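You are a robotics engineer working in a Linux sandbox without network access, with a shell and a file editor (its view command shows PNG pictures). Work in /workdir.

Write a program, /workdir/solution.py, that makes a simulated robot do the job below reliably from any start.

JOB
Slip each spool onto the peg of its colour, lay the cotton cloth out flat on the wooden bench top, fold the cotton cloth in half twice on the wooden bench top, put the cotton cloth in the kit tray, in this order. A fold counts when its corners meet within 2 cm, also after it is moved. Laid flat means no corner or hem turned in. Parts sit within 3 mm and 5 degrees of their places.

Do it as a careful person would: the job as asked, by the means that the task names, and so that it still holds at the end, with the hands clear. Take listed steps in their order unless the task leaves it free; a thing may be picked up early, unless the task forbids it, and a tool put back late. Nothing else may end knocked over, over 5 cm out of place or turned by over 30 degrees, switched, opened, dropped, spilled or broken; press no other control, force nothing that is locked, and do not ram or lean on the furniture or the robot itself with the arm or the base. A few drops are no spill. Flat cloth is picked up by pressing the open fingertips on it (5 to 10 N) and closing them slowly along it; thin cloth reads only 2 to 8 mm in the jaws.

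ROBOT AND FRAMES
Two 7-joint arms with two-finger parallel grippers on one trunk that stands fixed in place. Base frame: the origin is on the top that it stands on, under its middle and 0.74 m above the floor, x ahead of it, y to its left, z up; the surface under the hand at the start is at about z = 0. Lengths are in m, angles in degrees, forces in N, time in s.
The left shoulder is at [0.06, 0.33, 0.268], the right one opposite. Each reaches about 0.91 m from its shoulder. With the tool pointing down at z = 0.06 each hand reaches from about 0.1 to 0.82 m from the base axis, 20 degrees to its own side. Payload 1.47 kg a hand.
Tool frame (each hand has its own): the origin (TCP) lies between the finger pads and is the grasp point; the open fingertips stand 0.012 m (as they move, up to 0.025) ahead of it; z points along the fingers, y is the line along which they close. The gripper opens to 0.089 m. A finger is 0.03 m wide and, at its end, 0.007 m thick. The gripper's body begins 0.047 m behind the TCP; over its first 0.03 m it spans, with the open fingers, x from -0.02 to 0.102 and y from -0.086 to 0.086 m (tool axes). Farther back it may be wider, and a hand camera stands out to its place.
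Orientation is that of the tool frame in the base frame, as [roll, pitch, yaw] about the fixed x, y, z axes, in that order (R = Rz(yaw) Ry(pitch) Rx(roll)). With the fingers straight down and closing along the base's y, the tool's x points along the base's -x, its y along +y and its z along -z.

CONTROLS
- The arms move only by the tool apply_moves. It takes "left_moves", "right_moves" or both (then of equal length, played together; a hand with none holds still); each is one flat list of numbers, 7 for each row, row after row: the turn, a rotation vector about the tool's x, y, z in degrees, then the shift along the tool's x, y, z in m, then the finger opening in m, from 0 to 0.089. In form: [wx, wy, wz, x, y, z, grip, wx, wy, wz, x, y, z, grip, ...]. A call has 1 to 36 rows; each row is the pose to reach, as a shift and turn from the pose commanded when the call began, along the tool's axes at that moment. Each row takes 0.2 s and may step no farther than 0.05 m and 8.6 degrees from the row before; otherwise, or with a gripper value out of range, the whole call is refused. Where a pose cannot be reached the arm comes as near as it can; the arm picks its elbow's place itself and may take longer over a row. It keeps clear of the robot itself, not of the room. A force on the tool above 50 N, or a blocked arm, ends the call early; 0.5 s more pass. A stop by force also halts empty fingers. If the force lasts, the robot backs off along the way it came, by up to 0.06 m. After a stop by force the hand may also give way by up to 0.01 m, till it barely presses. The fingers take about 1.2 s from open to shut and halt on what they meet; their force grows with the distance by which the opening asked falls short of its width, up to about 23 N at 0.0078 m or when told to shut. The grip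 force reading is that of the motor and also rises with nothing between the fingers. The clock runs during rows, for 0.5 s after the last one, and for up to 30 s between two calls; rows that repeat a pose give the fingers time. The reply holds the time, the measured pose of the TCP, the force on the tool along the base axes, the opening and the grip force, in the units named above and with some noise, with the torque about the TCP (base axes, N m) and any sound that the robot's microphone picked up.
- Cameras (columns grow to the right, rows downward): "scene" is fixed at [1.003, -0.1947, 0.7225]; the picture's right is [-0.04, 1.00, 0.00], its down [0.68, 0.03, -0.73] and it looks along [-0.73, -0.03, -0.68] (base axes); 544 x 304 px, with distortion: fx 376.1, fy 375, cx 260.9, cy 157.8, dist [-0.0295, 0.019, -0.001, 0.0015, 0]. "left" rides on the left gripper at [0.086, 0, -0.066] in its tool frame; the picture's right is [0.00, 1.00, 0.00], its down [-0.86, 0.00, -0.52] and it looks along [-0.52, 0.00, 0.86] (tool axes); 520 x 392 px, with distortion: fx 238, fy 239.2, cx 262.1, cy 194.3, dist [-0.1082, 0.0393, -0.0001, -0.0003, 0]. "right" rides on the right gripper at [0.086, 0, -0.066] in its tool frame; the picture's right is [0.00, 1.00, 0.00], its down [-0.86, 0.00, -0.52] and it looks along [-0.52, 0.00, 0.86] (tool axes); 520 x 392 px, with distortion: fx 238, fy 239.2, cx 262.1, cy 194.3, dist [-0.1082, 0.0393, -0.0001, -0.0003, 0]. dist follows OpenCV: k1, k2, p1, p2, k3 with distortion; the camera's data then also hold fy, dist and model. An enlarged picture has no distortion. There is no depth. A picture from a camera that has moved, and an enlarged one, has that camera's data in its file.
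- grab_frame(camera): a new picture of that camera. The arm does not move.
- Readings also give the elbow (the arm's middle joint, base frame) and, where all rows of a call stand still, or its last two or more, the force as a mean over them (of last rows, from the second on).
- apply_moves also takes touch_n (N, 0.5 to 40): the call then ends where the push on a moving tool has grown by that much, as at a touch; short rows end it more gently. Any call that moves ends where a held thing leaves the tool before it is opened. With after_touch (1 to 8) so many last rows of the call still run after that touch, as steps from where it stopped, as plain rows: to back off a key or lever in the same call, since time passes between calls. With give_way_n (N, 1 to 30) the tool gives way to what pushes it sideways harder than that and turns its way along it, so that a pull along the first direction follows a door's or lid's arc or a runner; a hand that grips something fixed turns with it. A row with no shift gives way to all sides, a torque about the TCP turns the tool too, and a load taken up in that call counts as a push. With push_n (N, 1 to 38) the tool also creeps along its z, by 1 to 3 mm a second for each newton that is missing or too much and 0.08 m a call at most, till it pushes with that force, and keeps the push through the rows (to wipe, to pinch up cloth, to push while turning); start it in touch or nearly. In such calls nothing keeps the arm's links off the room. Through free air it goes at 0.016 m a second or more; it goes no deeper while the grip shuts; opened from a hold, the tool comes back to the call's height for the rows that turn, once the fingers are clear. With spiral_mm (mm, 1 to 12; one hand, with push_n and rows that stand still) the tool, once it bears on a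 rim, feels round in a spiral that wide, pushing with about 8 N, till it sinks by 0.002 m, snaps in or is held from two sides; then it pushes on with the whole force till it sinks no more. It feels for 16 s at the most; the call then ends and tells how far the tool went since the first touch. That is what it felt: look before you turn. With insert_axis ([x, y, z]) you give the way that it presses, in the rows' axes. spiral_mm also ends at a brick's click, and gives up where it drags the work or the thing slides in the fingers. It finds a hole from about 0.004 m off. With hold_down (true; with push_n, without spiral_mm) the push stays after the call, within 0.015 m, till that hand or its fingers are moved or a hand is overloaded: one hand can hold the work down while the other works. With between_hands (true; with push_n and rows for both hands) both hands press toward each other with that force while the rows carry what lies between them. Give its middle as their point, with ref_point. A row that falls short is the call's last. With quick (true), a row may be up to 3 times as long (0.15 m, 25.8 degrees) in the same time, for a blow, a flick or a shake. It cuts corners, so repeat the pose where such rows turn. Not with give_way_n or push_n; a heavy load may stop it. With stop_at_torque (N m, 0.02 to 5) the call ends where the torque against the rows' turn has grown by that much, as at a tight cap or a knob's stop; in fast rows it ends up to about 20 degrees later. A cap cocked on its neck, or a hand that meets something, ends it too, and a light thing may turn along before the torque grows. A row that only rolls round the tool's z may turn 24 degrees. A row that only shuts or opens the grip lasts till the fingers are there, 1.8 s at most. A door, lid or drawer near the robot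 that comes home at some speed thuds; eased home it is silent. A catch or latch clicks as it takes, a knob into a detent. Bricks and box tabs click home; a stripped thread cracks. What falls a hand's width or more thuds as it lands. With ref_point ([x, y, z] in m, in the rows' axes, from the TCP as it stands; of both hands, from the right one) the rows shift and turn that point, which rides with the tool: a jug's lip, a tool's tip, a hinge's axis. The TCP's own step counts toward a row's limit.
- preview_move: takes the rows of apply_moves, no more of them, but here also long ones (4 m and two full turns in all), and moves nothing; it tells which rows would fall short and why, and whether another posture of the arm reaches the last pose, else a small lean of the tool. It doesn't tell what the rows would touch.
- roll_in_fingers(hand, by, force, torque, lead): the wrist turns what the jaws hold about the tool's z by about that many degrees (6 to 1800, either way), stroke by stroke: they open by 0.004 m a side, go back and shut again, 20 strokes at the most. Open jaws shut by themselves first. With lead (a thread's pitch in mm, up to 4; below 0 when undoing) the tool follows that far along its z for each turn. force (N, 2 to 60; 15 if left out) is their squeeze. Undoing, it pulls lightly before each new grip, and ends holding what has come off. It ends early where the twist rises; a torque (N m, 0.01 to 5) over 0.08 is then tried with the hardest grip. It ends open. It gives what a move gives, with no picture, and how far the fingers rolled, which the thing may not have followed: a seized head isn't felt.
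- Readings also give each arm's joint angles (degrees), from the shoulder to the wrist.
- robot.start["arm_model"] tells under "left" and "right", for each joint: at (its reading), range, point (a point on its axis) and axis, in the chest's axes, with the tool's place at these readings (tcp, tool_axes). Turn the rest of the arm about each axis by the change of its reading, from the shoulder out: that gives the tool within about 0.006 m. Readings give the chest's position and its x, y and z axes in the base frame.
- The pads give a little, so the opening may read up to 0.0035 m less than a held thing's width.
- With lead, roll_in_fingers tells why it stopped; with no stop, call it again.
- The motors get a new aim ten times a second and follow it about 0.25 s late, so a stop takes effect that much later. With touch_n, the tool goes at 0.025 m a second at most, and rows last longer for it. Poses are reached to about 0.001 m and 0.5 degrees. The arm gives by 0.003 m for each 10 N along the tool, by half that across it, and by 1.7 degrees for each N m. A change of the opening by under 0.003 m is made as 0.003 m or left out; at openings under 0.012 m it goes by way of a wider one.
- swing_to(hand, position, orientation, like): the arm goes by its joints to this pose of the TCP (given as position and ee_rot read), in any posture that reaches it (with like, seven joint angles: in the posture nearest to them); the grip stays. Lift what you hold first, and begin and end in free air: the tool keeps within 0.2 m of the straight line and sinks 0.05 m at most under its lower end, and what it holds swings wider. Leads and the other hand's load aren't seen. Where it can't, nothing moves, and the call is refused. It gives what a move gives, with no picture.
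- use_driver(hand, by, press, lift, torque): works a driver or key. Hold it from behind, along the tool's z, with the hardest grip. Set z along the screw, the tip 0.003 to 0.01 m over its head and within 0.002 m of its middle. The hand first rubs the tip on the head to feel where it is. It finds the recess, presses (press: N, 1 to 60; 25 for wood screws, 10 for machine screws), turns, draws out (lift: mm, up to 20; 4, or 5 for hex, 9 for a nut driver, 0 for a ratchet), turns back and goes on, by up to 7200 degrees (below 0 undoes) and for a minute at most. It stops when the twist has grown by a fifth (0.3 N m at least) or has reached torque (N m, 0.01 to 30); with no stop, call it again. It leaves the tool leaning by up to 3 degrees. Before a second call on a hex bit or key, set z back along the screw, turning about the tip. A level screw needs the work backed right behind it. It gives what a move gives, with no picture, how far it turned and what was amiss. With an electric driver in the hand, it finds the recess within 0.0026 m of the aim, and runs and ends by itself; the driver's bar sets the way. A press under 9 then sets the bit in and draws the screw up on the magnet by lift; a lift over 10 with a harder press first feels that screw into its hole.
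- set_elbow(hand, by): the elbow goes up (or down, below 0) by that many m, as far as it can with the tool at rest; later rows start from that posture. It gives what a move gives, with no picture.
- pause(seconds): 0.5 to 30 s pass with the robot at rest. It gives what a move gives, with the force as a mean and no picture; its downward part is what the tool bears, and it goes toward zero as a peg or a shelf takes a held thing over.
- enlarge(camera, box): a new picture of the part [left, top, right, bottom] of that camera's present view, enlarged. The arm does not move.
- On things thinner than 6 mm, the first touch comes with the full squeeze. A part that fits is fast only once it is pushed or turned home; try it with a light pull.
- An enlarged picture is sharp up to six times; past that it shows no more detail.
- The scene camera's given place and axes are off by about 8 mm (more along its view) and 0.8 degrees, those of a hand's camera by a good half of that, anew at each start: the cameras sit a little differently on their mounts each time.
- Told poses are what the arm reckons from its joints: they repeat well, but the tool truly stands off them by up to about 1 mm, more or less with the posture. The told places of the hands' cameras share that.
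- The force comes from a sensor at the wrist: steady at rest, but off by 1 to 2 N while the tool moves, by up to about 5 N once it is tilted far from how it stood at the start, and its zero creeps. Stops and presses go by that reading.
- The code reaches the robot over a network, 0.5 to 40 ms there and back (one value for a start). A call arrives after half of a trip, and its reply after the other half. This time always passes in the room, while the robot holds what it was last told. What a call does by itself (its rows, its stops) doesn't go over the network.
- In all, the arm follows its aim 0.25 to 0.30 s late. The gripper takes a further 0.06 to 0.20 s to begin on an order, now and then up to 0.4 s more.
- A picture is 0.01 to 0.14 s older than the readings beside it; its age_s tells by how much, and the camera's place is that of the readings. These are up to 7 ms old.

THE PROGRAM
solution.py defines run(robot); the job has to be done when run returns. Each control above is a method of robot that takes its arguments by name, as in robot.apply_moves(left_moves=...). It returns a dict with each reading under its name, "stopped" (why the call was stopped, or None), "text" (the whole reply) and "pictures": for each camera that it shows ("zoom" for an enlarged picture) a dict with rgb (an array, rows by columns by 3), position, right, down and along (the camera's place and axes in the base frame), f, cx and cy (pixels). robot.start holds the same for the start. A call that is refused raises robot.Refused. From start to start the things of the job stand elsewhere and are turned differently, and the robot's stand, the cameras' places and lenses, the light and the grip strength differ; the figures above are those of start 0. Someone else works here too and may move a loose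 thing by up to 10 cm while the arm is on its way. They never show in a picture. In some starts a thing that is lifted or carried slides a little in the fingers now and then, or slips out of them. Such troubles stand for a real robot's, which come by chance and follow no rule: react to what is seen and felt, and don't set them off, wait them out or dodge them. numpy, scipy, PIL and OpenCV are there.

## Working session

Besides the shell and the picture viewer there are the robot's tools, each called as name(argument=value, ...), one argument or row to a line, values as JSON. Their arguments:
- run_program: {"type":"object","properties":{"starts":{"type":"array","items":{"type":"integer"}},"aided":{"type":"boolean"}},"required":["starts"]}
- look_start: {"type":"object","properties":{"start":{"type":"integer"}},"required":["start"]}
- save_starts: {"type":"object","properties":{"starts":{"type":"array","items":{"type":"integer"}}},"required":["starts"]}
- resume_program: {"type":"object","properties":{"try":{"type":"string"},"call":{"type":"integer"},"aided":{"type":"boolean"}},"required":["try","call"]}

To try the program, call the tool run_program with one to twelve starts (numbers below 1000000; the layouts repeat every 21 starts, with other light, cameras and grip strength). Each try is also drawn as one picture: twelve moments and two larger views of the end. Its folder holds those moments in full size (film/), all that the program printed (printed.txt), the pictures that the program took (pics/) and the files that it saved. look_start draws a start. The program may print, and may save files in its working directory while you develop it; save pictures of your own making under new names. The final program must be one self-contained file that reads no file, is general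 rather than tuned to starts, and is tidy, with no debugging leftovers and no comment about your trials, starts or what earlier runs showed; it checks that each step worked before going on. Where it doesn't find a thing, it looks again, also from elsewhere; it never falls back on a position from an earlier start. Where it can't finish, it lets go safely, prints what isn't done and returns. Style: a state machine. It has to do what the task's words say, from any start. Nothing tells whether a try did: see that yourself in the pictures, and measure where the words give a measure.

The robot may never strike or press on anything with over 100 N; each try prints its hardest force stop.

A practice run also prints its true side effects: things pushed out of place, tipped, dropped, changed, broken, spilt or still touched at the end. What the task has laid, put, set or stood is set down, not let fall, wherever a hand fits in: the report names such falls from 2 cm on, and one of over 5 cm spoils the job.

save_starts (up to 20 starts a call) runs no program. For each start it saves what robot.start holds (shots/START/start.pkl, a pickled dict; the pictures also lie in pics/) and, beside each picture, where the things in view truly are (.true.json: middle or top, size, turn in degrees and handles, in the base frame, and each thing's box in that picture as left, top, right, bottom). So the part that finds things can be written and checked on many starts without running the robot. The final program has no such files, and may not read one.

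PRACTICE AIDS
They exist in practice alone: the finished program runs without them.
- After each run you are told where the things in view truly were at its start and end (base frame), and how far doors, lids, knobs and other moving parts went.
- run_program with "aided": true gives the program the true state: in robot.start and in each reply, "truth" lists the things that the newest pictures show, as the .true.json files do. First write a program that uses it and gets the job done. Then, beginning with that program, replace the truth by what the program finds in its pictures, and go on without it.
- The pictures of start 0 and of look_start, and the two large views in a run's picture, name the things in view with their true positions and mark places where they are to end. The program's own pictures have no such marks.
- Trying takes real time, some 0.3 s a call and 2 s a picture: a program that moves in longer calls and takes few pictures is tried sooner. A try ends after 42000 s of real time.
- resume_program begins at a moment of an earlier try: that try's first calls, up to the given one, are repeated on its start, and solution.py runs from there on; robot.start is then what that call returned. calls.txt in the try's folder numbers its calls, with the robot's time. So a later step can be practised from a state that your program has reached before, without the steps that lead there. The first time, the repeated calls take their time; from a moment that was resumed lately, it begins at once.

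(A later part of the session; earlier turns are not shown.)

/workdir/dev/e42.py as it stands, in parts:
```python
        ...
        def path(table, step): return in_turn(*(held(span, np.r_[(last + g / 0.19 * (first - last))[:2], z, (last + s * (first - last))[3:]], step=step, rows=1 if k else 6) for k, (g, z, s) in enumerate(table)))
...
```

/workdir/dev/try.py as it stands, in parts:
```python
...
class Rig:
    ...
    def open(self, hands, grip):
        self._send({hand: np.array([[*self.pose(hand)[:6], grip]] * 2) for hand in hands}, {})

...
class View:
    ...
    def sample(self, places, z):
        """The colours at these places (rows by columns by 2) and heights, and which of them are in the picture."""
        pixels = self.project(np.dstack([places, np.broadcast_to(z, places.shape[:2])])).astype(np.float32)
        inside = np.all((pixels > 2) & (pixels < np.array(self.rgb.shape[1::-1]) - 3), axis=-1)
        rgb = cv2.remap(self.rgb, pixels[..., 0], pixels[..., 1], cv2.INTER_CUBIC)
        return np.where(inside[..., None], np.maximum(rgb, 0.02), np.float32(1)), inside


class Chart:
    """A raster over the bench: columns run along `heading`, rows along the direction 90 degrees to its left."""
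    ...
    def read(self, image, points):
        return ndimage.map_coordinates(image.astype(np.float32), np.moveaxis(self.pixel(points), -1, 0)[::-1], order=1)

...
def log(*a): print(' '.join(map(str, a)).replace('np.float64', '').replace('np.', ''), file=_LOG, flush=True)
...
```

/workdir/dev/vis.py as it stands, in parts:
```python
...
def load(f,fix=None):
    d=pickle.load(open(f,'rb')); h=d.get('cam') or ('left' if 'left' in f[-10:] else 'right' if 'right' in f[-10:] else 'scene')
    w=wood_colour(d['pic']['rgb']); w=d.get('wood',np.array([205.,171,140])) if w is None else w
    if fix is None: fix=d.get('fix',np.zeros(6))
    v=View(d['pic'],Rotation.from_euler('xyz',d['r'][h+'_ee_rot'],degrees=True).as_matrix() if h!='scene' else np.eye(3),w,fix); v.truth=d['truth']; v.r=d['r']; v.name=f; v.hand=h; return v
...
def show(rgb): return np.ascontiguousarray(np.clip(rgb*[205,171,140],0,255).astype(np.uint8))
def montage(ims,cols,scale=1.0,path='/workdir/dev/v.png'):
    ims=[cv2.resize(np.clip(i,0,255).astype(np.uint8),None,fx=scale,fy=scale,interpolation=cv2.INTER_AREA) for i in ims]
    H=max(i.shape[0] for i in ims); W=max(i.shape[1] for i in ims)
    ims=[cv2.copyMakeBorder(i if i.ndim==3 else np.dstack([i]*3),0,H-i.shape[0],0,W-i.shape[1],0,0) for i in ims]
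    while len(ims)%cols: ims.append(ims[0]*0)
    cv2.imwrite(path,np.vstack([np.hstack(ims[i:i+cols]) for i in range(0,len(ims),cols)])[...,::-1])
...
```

```bash
cd /workdir; awk '/DROPPED/{c++} c>=1' runs/055_start3/log.txt | grep -v "^TRUE" | sed -n 5,24p | cut -c1-190; echo; grep -n -B9 -A6 "TAKE (0, \[406, 123\]" runs/055_start10/log.txt | cut -c1-190; echo; grep -B8 "TAKE (0, \[315, 442\]" runs/055_start16/log.txt | cut -c1-190; echo;  grep -B12 -m1 "TAKE failed" runs/055_start11/log.txt | cut -c1-190
```

```text
  [29] t=41.6 l p=[0.4546, 0.2928, 0.1295] o=[175, 0, 0] F=[0.2, 0.0, 0.2] w=0.0557 gf=0.0 j=[2, -6, 3, 141, 1, 45, 0]  
STATE mount_spools t 41.6 real 50
  [30] t=43.4 l p=[0.3819, 0.3187, 0.3679] o=[178, 2, 0] F=[0.0, 0.2, -0.1] w=0.0888 gf=0.1 j=[1, -31, 1, 123, 0, 86, -1]  
  [32] t=47.4 l swing p=[0.4667, 0.214, 0.1623] o=[-97, 2, 17] F=[-0.1, 0.2, 0.1] w=0.0888 gf=0.1 j=[19, -1, 5, 129, -19, 58, 117]  
  [34] t=49.2 l p=[0.4764, 0.277, 0.0917] o=[-114, 0, 0] F=[0.1, 0.2, 0.4] w=0.0557 gf=0.1 j=[10, 3, -3, 138, 1, 39, 72]  
  [35] t=52.3 l p=[0.4758, 0.2762, 0.0373] o=[-114, 0, 0] F=[-0.4, 0.1, 1.4] w=0.0559 gf=0.6 j=[15, 11, -8, 140, 2, 29, 72] touch_n=4 STOP stopped in row 12 (left hand): the force on the too
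  [36] t=53.1 l p=[0.4754, 0.277, 0.0415] o=[-114, 0, 0] F=[-0.2, 0.0, -0.1] w=0.0557 gf=0.2 j=[15, 10, -8, 140, 2, 30, 72]  
  [37] t=58.8 l p=[0.4757, 0.2767, 0.0421] o=[-114, 0, 0] F=[-2.4, 0.5, 4.6] w=0.048 gf=27.6 j=[15, 10, -8, 140, 2, 30, 72]  
  [38] t=61.0 l p=[0.4755, 0.277, 0.0996] o=[-114, 0, 0] F=[-0.1, 0.1, 0.0] w=0.0557 gf=0.0 j=[15, 2, -8, 138, 0, 40, 73]  
TAKE failed (None, [476, 276], (246, 156), rack49, [-114.0, 0.0, 0.0], [([471, 273, 23], 90, 67.0)])
  [39] t=61.9 l p=[0.4756, 0.2769, 0.0993] o=[-114, 0, 0] F=[0.0, 0.1, 0.0] w=0.0557 gf=0.1 j=[15, 2, -8, 138, 0, 40, 73]  
LIFT_OUT failed ([474, 278], [([241, 304, 27], 0, 67.0), ([471, 273, 23], 90, 67.0), ([302, 419, 27], 0, 67.0), ([384, 357, 27], 0, 67.0)])
TROUBLE the fingers did not get hold of the spool ['mount_spools:2043', 'g:2242', 'lift_out:1303', 'g:2242', 'take:1331'] rack49
mount_spools: the fingers did not get hold of the spool
  [40] t=62.8 l p=[0.4757, 0.277, 0.1301] o=[-114, 0, 0] F=[0.2, 0.2, 0.1] w=0.0557 gf=0.0 j=[15, -2, -8, 136, 0, 45, 74]  
STATE mount_spools t 62.8 real 80
  [41] t=63.6 l p=[0.4758, 0.2767, 0.1602] o=[-114, 0, 0] F=[0.2, 0.2, 0.1] w=0.0557 gf=0.2 j=[15, -5, -8, 134, -1, 50, 74]  
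  [42] t=65.8 l swing p=[0.3816, 0.3194, 0.3675] o=[178, 2, 0] F=[-0.1, 0.1, 0.2] w=0.0557 gf=0.0 j=[2, -31, 0, 123, 0, 87, 0]  
  [43] t=67.1 l p=[0.3817, 0.3195, 0.3673] o=[178, 1, 0] F=[-0.1, 0.1, 0.2] w=0.0883 gf=0.1 j=[2, -31, 0, 123, 0, 87, 0]  
  [45] t=71.1 l swing p=[0.464, 0.2128, 0.1623] o=[-98, 2, 17] F=[0.1, 0.1, 0.1] w=0.0883 gf=0.0 j=[19, -1, 5, 130, -19, 58, 118]  

70-  [69] t=95.8 l p=[0.406, 0.1244, 0.1299] o=[149, 0, 0] F=[-0.1, 0.3, -0.1] w=0.056 gf=0.0 j=[13, -5, 17, 140, 2, 45, -2]  
71-STATE mount_spools t 95.8 real 110
72-  [70] t=98.0 l p=[0.3822, 0.2541, 0.4532] o=[167, 9, -2] F=[-0.2, 0.4, 0.2] w=0.0888 gf=0.2 j=[6, -31, 5, 110, 3, 92, -3]  
73-  [72] t=102.4 l swing p=[0.3725, 0.0679, 0.1623] o=[-121, 9, 14] F=[0.2, 0.3, 0.2] w=0.0888 gf=0.0 j=[44, -3, 4, 132, -19, 57, 118]  
74-  [74] t=105.6 l p=[0.4054, 0.1231, 0.0918] o=[160, 0, 0] F=[0.3, 0.6, -0.1] w=0.056 gf=0.0 j=[37, 0, -6, 142, 0, 38, 11]  
75-  [75] t=108.7 l p=[0.4055, 0.123, 0.0378] o=[160, 0, 0] F=[-0.6, 0.9, 1.2] w=0.056 gf=0.1 j=[42, 9, -10, 143, 3, 28, 8] touch_n=4 STOP stopped in row 12 (left hand): the force on the too
76-  [76] t=109.4 l p=[0.4054, 0.1227, 0.0414] o=[160, 0, 0] F=[0.1, 0.6, 0.3] w=0.056 gf=0.1 j=[42, 8, -10, 143, 3, 29, 9]  
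77-  [77] t=115.0 l p=[0.4053, 0.1225, 0.0418] o=[160, 0, 0] F=[0.6, 0.5, 0.6] w=0.0393 gf=27.6 j=[42, 8, -10, 143, 2, 29, 9]  
78-  [78] t=116.3 l p=[0.4051, 0.1233, 0.0985] o=[160, 0, 0] F=[-0.6, 0.2, -4.4] w=0.0393 gf=28.1 j=[41, -1, -11, 142, 0, 39, 11]  
79:TAKE (0, [406, 123], range(160, -20, -20), lbench90, [160.0, -0.0, -0.0], [([403, 121, 83], 10, -63.0), ([361, 122, 77], 10, -45.0), ([468, 303, 66], 10, -19.0), ([404, 362, 46], 82, 81.0
80-  [79] t=118.0 l p=[0.311, 0.245, 0.1209] o=[162, 1, 0] F=[7.2, -4.7, -0.8] w=0.04 gf=27.8 j=[31, -35, -14, 166, -11, 47, 9]  
81-  [80] t=119.2 l p=[0.3109, 0.2462, 0.1138] o=[162, 1, 0] F=[3.5, -1.3, -2.9] w=0.0404 gf=28.4 j=[31, -34, -14, 167, -11, 46, 9] touch_n=3 STOP stopped in row 3 (left hand): the force on 
82-  [81] t=120.7 l p=[0.3108, 0.246, 0.1136] o=[162, 1, 0] F=[0.1, 0.4, 0.4] w=0.0556 gf=0.1 j=[31, -34, -14, 167, -11, 46, 9]  
83-  [82] t=121.5 l p=[0.3107, 0.2459, 0.117] o=[162, 1, 0] F=[-0.4, 0.6, 0.1] w=0.0556 gf=0.0 j=[31, -34, -14, 167, -11, 46, 8]  
84-LIFT_OUT ([405, 122], [([316, 210, 32], 46, -128.0), ([283, 235, 27], 0, -91.0), ([241, 492, 27], 0, -62.0), ([242, 526, 23], 90, -107.0)])
85-SPOOLS [([316, 210, 32], 46), ([283, 235, 27], 0), ([241, 492, 27], 0), ([242, 526, 23], 90)] filled ['yellow'] pegs [[250, 168], [306, 146], [362, 125], [418, 104]]

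  [105] t=178.7 l p=[0.3863, 0.3429, 0.4473] o=[-178, 13, 0] F=[0.1, 0.4, 0.1] w=0.0889 gf=0.1 j=[-2, -35, 0, 116, 0, 87, 0]  
  [107] t=183.3 l swing p=[0.3387, 0.3827, 0.1625] o=[-66, -7, 16] F=[0.1, -0.1, 0.8] w=0.0889 gf=0.0 j=[-1, -27, 2, 154, -17, 62, 123]  
  [109] t=190.5 l swing p=[0.3145, 0.4414, 0.1597] o=[36, -6, -2] F=[0.0, -0.1, 0.3] w=0.0889 gf=0.1 j=[-21, -29, -3, 154, -1, 60, -166]  
  [110] t=191.5 l p=[0.3152, 0.4414, 0.0924] o=[36, 0, 0] F=[-0.1, 0.1, 0.5] w=0.0558 gf=0.0 j=[-20, -24, -4, 165, -3, 39, -166]  
  [111] t=194.3 l p=[0.3152, 0.4419, 0.0458] o=[36, 0, 0] F=[-1.1, 0.2, 2.6] w=0.0562 gf=0.0 j=[-20, -14, -5, 168, -3, 26, -166] touch_n=4 STOP stopped in row 11 (left hand): the force on th
  [112] t=195.1 l p=[0.315, 0.4418, 0.0493] o=[36, 0, 0] F=[-0.1, 0.2, 0.3] w=0.0562 gf=0.0 j=[-20, -15, -5, 168, -3, 27, -165]  
  [113] t=196.5 l p=[0.3151, 0.4417, 0.0494] o=[36, 0, 0] F=[-0.3, 0.1, 0.5] w=0.0328 gf=27.6 j=[-20, -15, -5, 168, -3, 27, -166]  
  [114] t=198.0 l p=[0.3144, 0.4422, 0.1003] o=[36, 0, 0] F=[-0.9, 0.6, -3.3] w=0.0308 gf=27.9 j=[-19, -26, -5, 165, -3, 41, -166]  
TAKE (0, [315, 442], (126, 36), rack51, [36.0, -0.0, 0.0], [([525, 386, 50], 8, -105.0), ([447, 302, 44], 87, -70.0), ([481, 263, 41], 8, -105.0), ([314, 441, 71], 89, -59.0)])

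TROUBLE test ['mount_spools:2046', 'mount:1241', 'deliver:1259', '_slip2:2299'] lwall-15
TRUE trouble call 68 [[254, -363, 1], [330, -295, 26], [389, -289, 11], [250, -180, 1]] open 0.22 top 0.07 spread [105, 183]
mount_spools: test
  [69] t=115.0 l p=[0.4609, 0.4599, 0.1297] o=[-162, 0, 0] F=[-0.9, -0.1, -0.1] w=0.0557 gf=0.2 j=[-14, -1, -4, 136, 0, 46, 0]  
STATE mount_spools t 115.0 real 129
  [70] t=117.2 l p=[0.4065, 0.3537, 0.447] o=[-176, 13, 1] F=[-0.1, 0.0, -1.1] w=0.0889 gf=0.0 j=[-10, -32, 3, 113, 2, 86, -2]  
  [72] t=121.5 l swing p=[0.5115, 0.425, 0.1619] o=[-70, -6, 16] F=[-0.6, 0.3, 0.4] w=0.0889 gf=0.1 j=[-8, 6, 3, 121, -20, 59, 116]  
  [74] t=126.2 l p=[0.4886, 0.4817, 0.0913] o=[156, 0, 0] F=[-0.5, 0.1, -0.1] w=0.0576 gf=0.1 j=[-25, 9, 5, 131, -1, 40, -43]  
  [75] t=129.4 l p=[0.4892, 0.4823, 0.0381] o=[156, 0, 0] F=[-0.8, -1.1, 2.0] w=0.0552 gf=1.5 j=[-24, 16, 5, 132, -2, 32, -42] touch_n=4 STOP stopped in row 12 (left hand): the force on the 
  [76] t=130.2 l p=[0.4888, 0.4825, 0.0417] o=[156, 0, 0] F=[-0.4, 0.3, 0.1] w=0.0548 gf=0.1 j=[-24, 16, 5, 132, -2, 32, -42]  
  [77] t=135.8 l p=[0.4885, 0.4819, 0.0425] o=[157, 0, 0] F=[-1.2, -0.5, 3.2] w=0.0493 gf=27.5 j=[-24, 15, 4, 132, -2, 32, -41]  
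  [78] t=137.3 l p=[0.4889, 0.4819, 0.0993] o=[156, 0, 0] F=[-0.3, 0.0, -0.5] w=0.0557 gf=0.1 j=[-24, 8, 5, 131, -1, 41, -42]  
TAKE failed (None, [489, 482], (156, 66), rack28, [156.0, 0.0, 0.0], [([489, 478, 23], 90, 160.0)])
```

```bash
cd /workdir/dev; python3 - <<'E'
import sys; sys.path.insert(0,'/workdir/dev')
from vis import *
import re
ims=[]
for n,key in ((3,'TAKE failed'),(11,'TAKE failed'),(10,'TAKE (0, [406'),(16,'TAKE failed'),(12,'TAKE failed'),(5,'TAKE failed'),(7,'TAKE failed'),(11,'TAKE (0, [403')):
    d=f'/workdir/runs/055_start{n}'; L=open(d+'/log.txt').read().split('\n'); i=[k for k,l in enumerate(L) if l.startswith(key)][0]
    call=[int(re.match(r'  \[(\d+)',l).group(1)) for l in L[:i] if l.startswith('  [')][-1]
    f=[f for f in sorted(glob.glob(d+'/k*_mount_spools_*.pkl')) if int(os.path.basename(f)[1:4])<=call+1][-1]; v=load(f)
    c=np.array(eval(re.search(r'\[\d+, \d+\]',L[i]).group(0)))/1000
    ch=Chart(c,0.06,0.0003); im=show(v.sample(ch.points,0.026)[0])[::-1].copy(); cv2.putText(im,f'{n}',(5,20),0,0.7,(255,0,0),2); cv2.circle(im,(200,200),3,(255,0,0),-1); ims.append(im)
montage(ims,4,0.9)
E
```

```text
(no output)
```

View /workdir/dev/v.png

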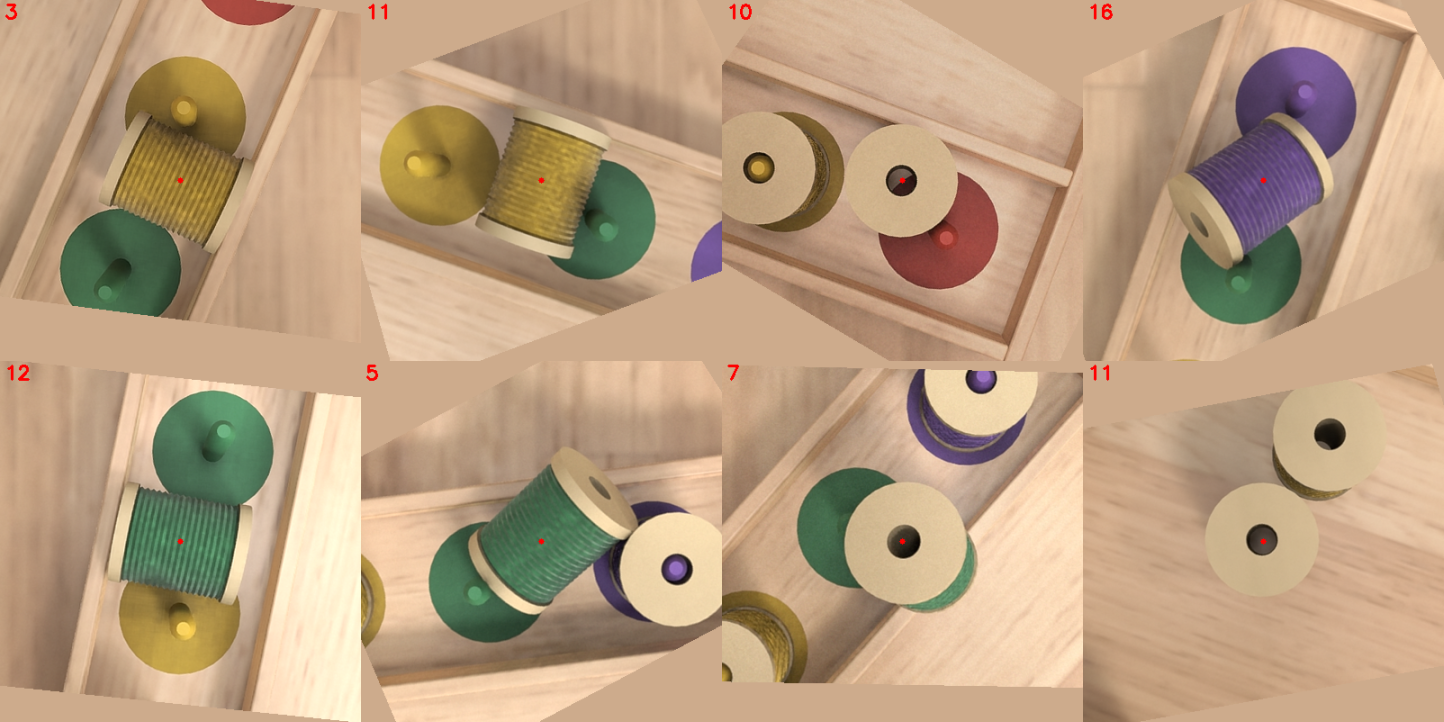

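```bash
cd /workdir; wc -l src/*.py; cat src/f_spools.py
```

```text
   470 src/a_arms.py
   241 src/b_sight.py
   149 src/c_kit.py
   168 src/d_outline.py
   162 src/e_bench.py
   164 src/f_spools.py
   364 src/g_cloth.py
   287 src/h_folds.py
   145 src/i_job.py
  2150 total


# ---------------------------------------------------------------- putting spools on pegs

class Spools:
    """Heights here are those of the middle of the finger pads."""
    LOOK, CARRY, HOLD = 0.135, 0.104, 0.04
    SEATED = 0.06
    JAWS, ACROSS, ENDWISE = 0.056, 0.038, 0.047
    TILTS = range(0, 33, 4)
    TIP_UP = 76

    def __init__(self, rig, place):
        self.rig, self.place, self.eyes = rig, place, place.eyes
        self.hand = min(HANDS, key=lambda h: dist(rig.arm[h].base, place.tray.centre))

    def way(self, spot, z, tilt, **more):
        """The pads over this spot, with the fingers tilted towards the arm's base."""
        azimuth = self.rig.arm[self.hand].azimuth(spot)
        lean = -tilt * towards(azimuth)
        return dict(p=[*spot, z] - 0.012 * tool_axes(azimuth + 180, *lean)[:, 2], yaw=azimuth + 180, lean=lean, **more)

    def height(self):
        return self.rig.position(self.hand)[2] + 0.012 * self.rig.axes(self.hand)[2, 2]

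    def tilt_for(self, *spots):
        """The least tilt with which the hand can go down at each of these spots in turn."""
        for tilt in self.TILTS:
            if self.rig.can({self.hand: [self.way(spot, z, tilt) for spot in spots for z in (self.CARRY, self.HOLD, self.CARRY + 0.01)]}):
                return tilt
        raise Trouble('a spool or its peg is out of reach')

    def holds(self, widest=ACROSS):
        return self.rig.grip[self.hand] < 0.01 and 0.026 < self.rig.width(self.hand) < widest

    def mount(self, spot):
        """Takes the spool that stands at about this spot to the peg of its colour."""
        rig, hand = self.rig, self.hand
        if not any(self.place.alone(hand, self.way(spot, self.LOOK, tilt, grip=self.JAWS)) for tilt in self.TILTS):
            raise Trouble('a spool is out of reach')
        view = self.eyes.close(hand, spot, 0.035, (TRAY_FLOOR, SPOOL_TOP))
        spot = min(find_spools(view, spot, 0.035), key=lambda seen: dist(seen, spot), default=None)
        colour = None if spot is None else twine_colour(view, spot)
        if colour is None:
            raise Trouble('the spool is not where it was')
        tilt = self.tilt_for(spot, self.place.tray.pegs[colour])
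        rig.go({hand: [self.way(spot, self.CARRY, tilt), self.way(spot, 0.068, tilt, step=0.02)]})
        rig.go({hand: self.way(spot, self.HOLD, tilt, step=0.005)}, touch_n=7)
        rig.move({hand: dict(grip=0.0)})
        try:
            self.deliver(colour, tilt)
        except Trouble:
            self.put_down(tilt)
            raise
        rig.move({hand: dict(grip=0.045)})
        rig.go({hand: dict(z=self.CARRY + 0.012)})

    def deliver(self, colour, tilt):
        rig, hand = self.rig, self.hand
        for _ in range(3):
            if not self.holds():
                raise Trouble('no spool in the fingers')
            peg = self.place.tray.pegs[colour]
            rig.go({hand: [dict(z=max(rig.position(hand)[2], self.CARRY + 0.012)), self.way(peg, self.CARRY, tilt)]})
            view = self.eyes.close(hand, peg, 0.04, (TRAY_FLOOR,))
            found = [seen for seen, own in find_discs(view, peg, 0.05) if own == colour]
            if not found:
                self.place.see_tray(hand, grip=0.0)
            elif self.slip_on(found[0], tilt):
                return
        raise Trouble('the spool does not go onto its peg')

    def slip_on(self, peg, tilt):
        rig, hand = self.rig, self.hand
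        rig.go({hand: [self.way(peg, self.CARRY - 0.004, tilt), dict(rows=2)]})
        for force in (3, 9):
            if self.height() > self.SEATED:
                rig.move({hand: dict(z=0.05, step=0.004)}, touch_n=force)
        if self.height() > self.SEATED and self.holds():
            rig.move({hand: dict(rows=4)}, push_n=8, spiral_mm=5, insert_axis=(-rig.axes(hand)[2]).tolist())
        if self.HOLD + 0.004 < self.height() < 0.079:
            rig.move({hand: dict(z=0.05, step=0.004)}, touch_n=6)
        return self.holds() and self.height() < self.SEATED

    def put_down(self, tilt):
        """Sets a spool that is still in the fingers on a free part of the tray's floor."""
        rig, hand, tray = self.rig, self.hand, self.place.tray
        if self.holds(self.ENDWISE):
            spots = [tray.bay + 0.065 * (i * tray.along + j * tray.across) for i, j in itertools.product((-1, 0, 1), repeat=2)]
            spots.sort(key=lambda spot: 0.2 * dist(spot, tray.bay) - min([dist(spot, other) for other in tray.loose + tray.toppled] + [0.09]))
            for spot in spots:
                ways = [dict(z=max(rig.position(hand)[2], self.CARRY + 0.012)), self.way(spot, self.CARRY, tilt)]
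                if rig.can({hand: ways}, {hand: dict(z=0.033)}):
                    rig.move({hand: ways})
                    break
            rig.move({hand: dict(z=0.033, step=0.005)}, touch_n=3)
        rig.move({hand: dict(grip=self.JAWS)})

    def locate(self, spot):
        """The middle of the spool at about this spot and the headings across which it can be gripped, from straight above."""
        view = self.place.look(spot, 0.06, turn=90)
        found = [(middle, (axis, axis + 90)) for middle, axis in find_toppled(view, spot, 0.06, self.place.tray)]
        found += [(middle, range(0, 180, 20)) for middle in find_spools(view, spot, 0.06)]
        middle, headings = min(found, key=lambda seen: dist(seen[0], spot), default=(None, None))
        if not found or dist(middle, spot) > 0.025:
            raise Trouble('the spool is not where it was')
        return middle, headings

    def lift_out(self, spot):
        """Takes a spool out of a tight place, a toppled one by its ends if the fingers fit there, and sets it down in the open."""
        spot, headings = self.locate(spot)
        try:
            self.take(spot, headings[::-1], (0, 12, -12, 24, -24), self.ENDWISE)
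        finally:
            self.put_down(0)
        self.rig.go({self.hand: dict(z=self.CARRY + 0.012)})

    def stand_up(self, spot):
        """Takes a toppled spool round its twine, tips it upright by leaning the hand the other way, and stands it in the tray."""
        try:
            lean = self.take(*self.locate(spot), (28, 20, 14), self.ACROSS)
            with self.rig.minding(self.place.tray.spool_balls(self.place.tray.filled)):
                self.stand(self.TIP_UP - lean)
        except Trouble:
            self.put_down(0)
            raise

    def take(self, spot, headings, leans, widest):
        """Grips across each of these headings in turn, the fingers leaning along it, till they hold the spool. Returns that lean."""
        rig, hand, tray = self.rig, self.hand, self.place.tray
        others = [[*other, 0.034, 0.019] for other in tray.loose + tray.toppled if dist(other, spot) > 0.025]
        with rig.minding(tray.spool_balls(tray.filled) + others):
            for heading in headings:
                for lean, yaw in itertools.product(leans, (heading, heading + 180)):
                    way = dict(tip=[*(spot + 0.005 * np.sign(lean) * towards(yaw)), 0.011], yaw=yaw, lean=lean * towards(yaw),
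                               grip=self.JAWS, step=0.005)
                    if self.place.alone(hand, at_height(way, 0.07), {hand: [way, dict(grip=widest - 0.005), dict(z=0.1)]}):
                        if self.close_on(way, widest):
                            return lean
                        break
        raise Trouble('the fingers did not get hold of the spool')

    def close_on(self, way, widest):
        """Goes down to this waypoint or onto the rim and grips, unless a finger lands on something higher. Returns whether a spool is held."""
        rig, hand = self.rig, self.hand
        if rig.move({hand: way}, touch_n=4):
            rig.move({hand: dict(by=[0, 0, 0.004])})
        if rig.position(hand)[2] + fingertips(rig.pose(hand))[2] < 0.033:
            rig.move({hand: dict(grip=0.0)})
        rig.move({hand: [dict(grip=0.0 if self.holds(widest) else self.JAWS), dict(z=0.1, step=0.02)]})
        return self.holds(widest)

    def stand(self, lean):
        rig, hand, bay = self.rig, self.hand, self.place.tray.bay
        for turn in (180, 135, -135, 90, -90, 45, -45, 25, -25):
            yaw = rig.arm[hand].azimuth(bay) + turn
            way = dict(tip=[*(bay - 0.04 * towards(yaw)), 0.01], yaw=yaw, lean=-lean * towards(yaw), step=0.004)
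            off = {hand: [dict(grip=self.JAWS), dict(by=[*(0.03 * towards(yaw)), 0.045], step=0.015), dict(z=0.14)]}
            if self.place.alone(hand, at_height(way, 0.09), {hand: way}, off):
                rig.go({hand: at_height(way, 0.042, step=0.015)})
                rig.move({hand: way}, touch_n=3)
                rig.move({hand: dict(grip=self.JAWS)})
                return rig.go(off)
        raise Trouble('there is no way to stand the spool up')
```

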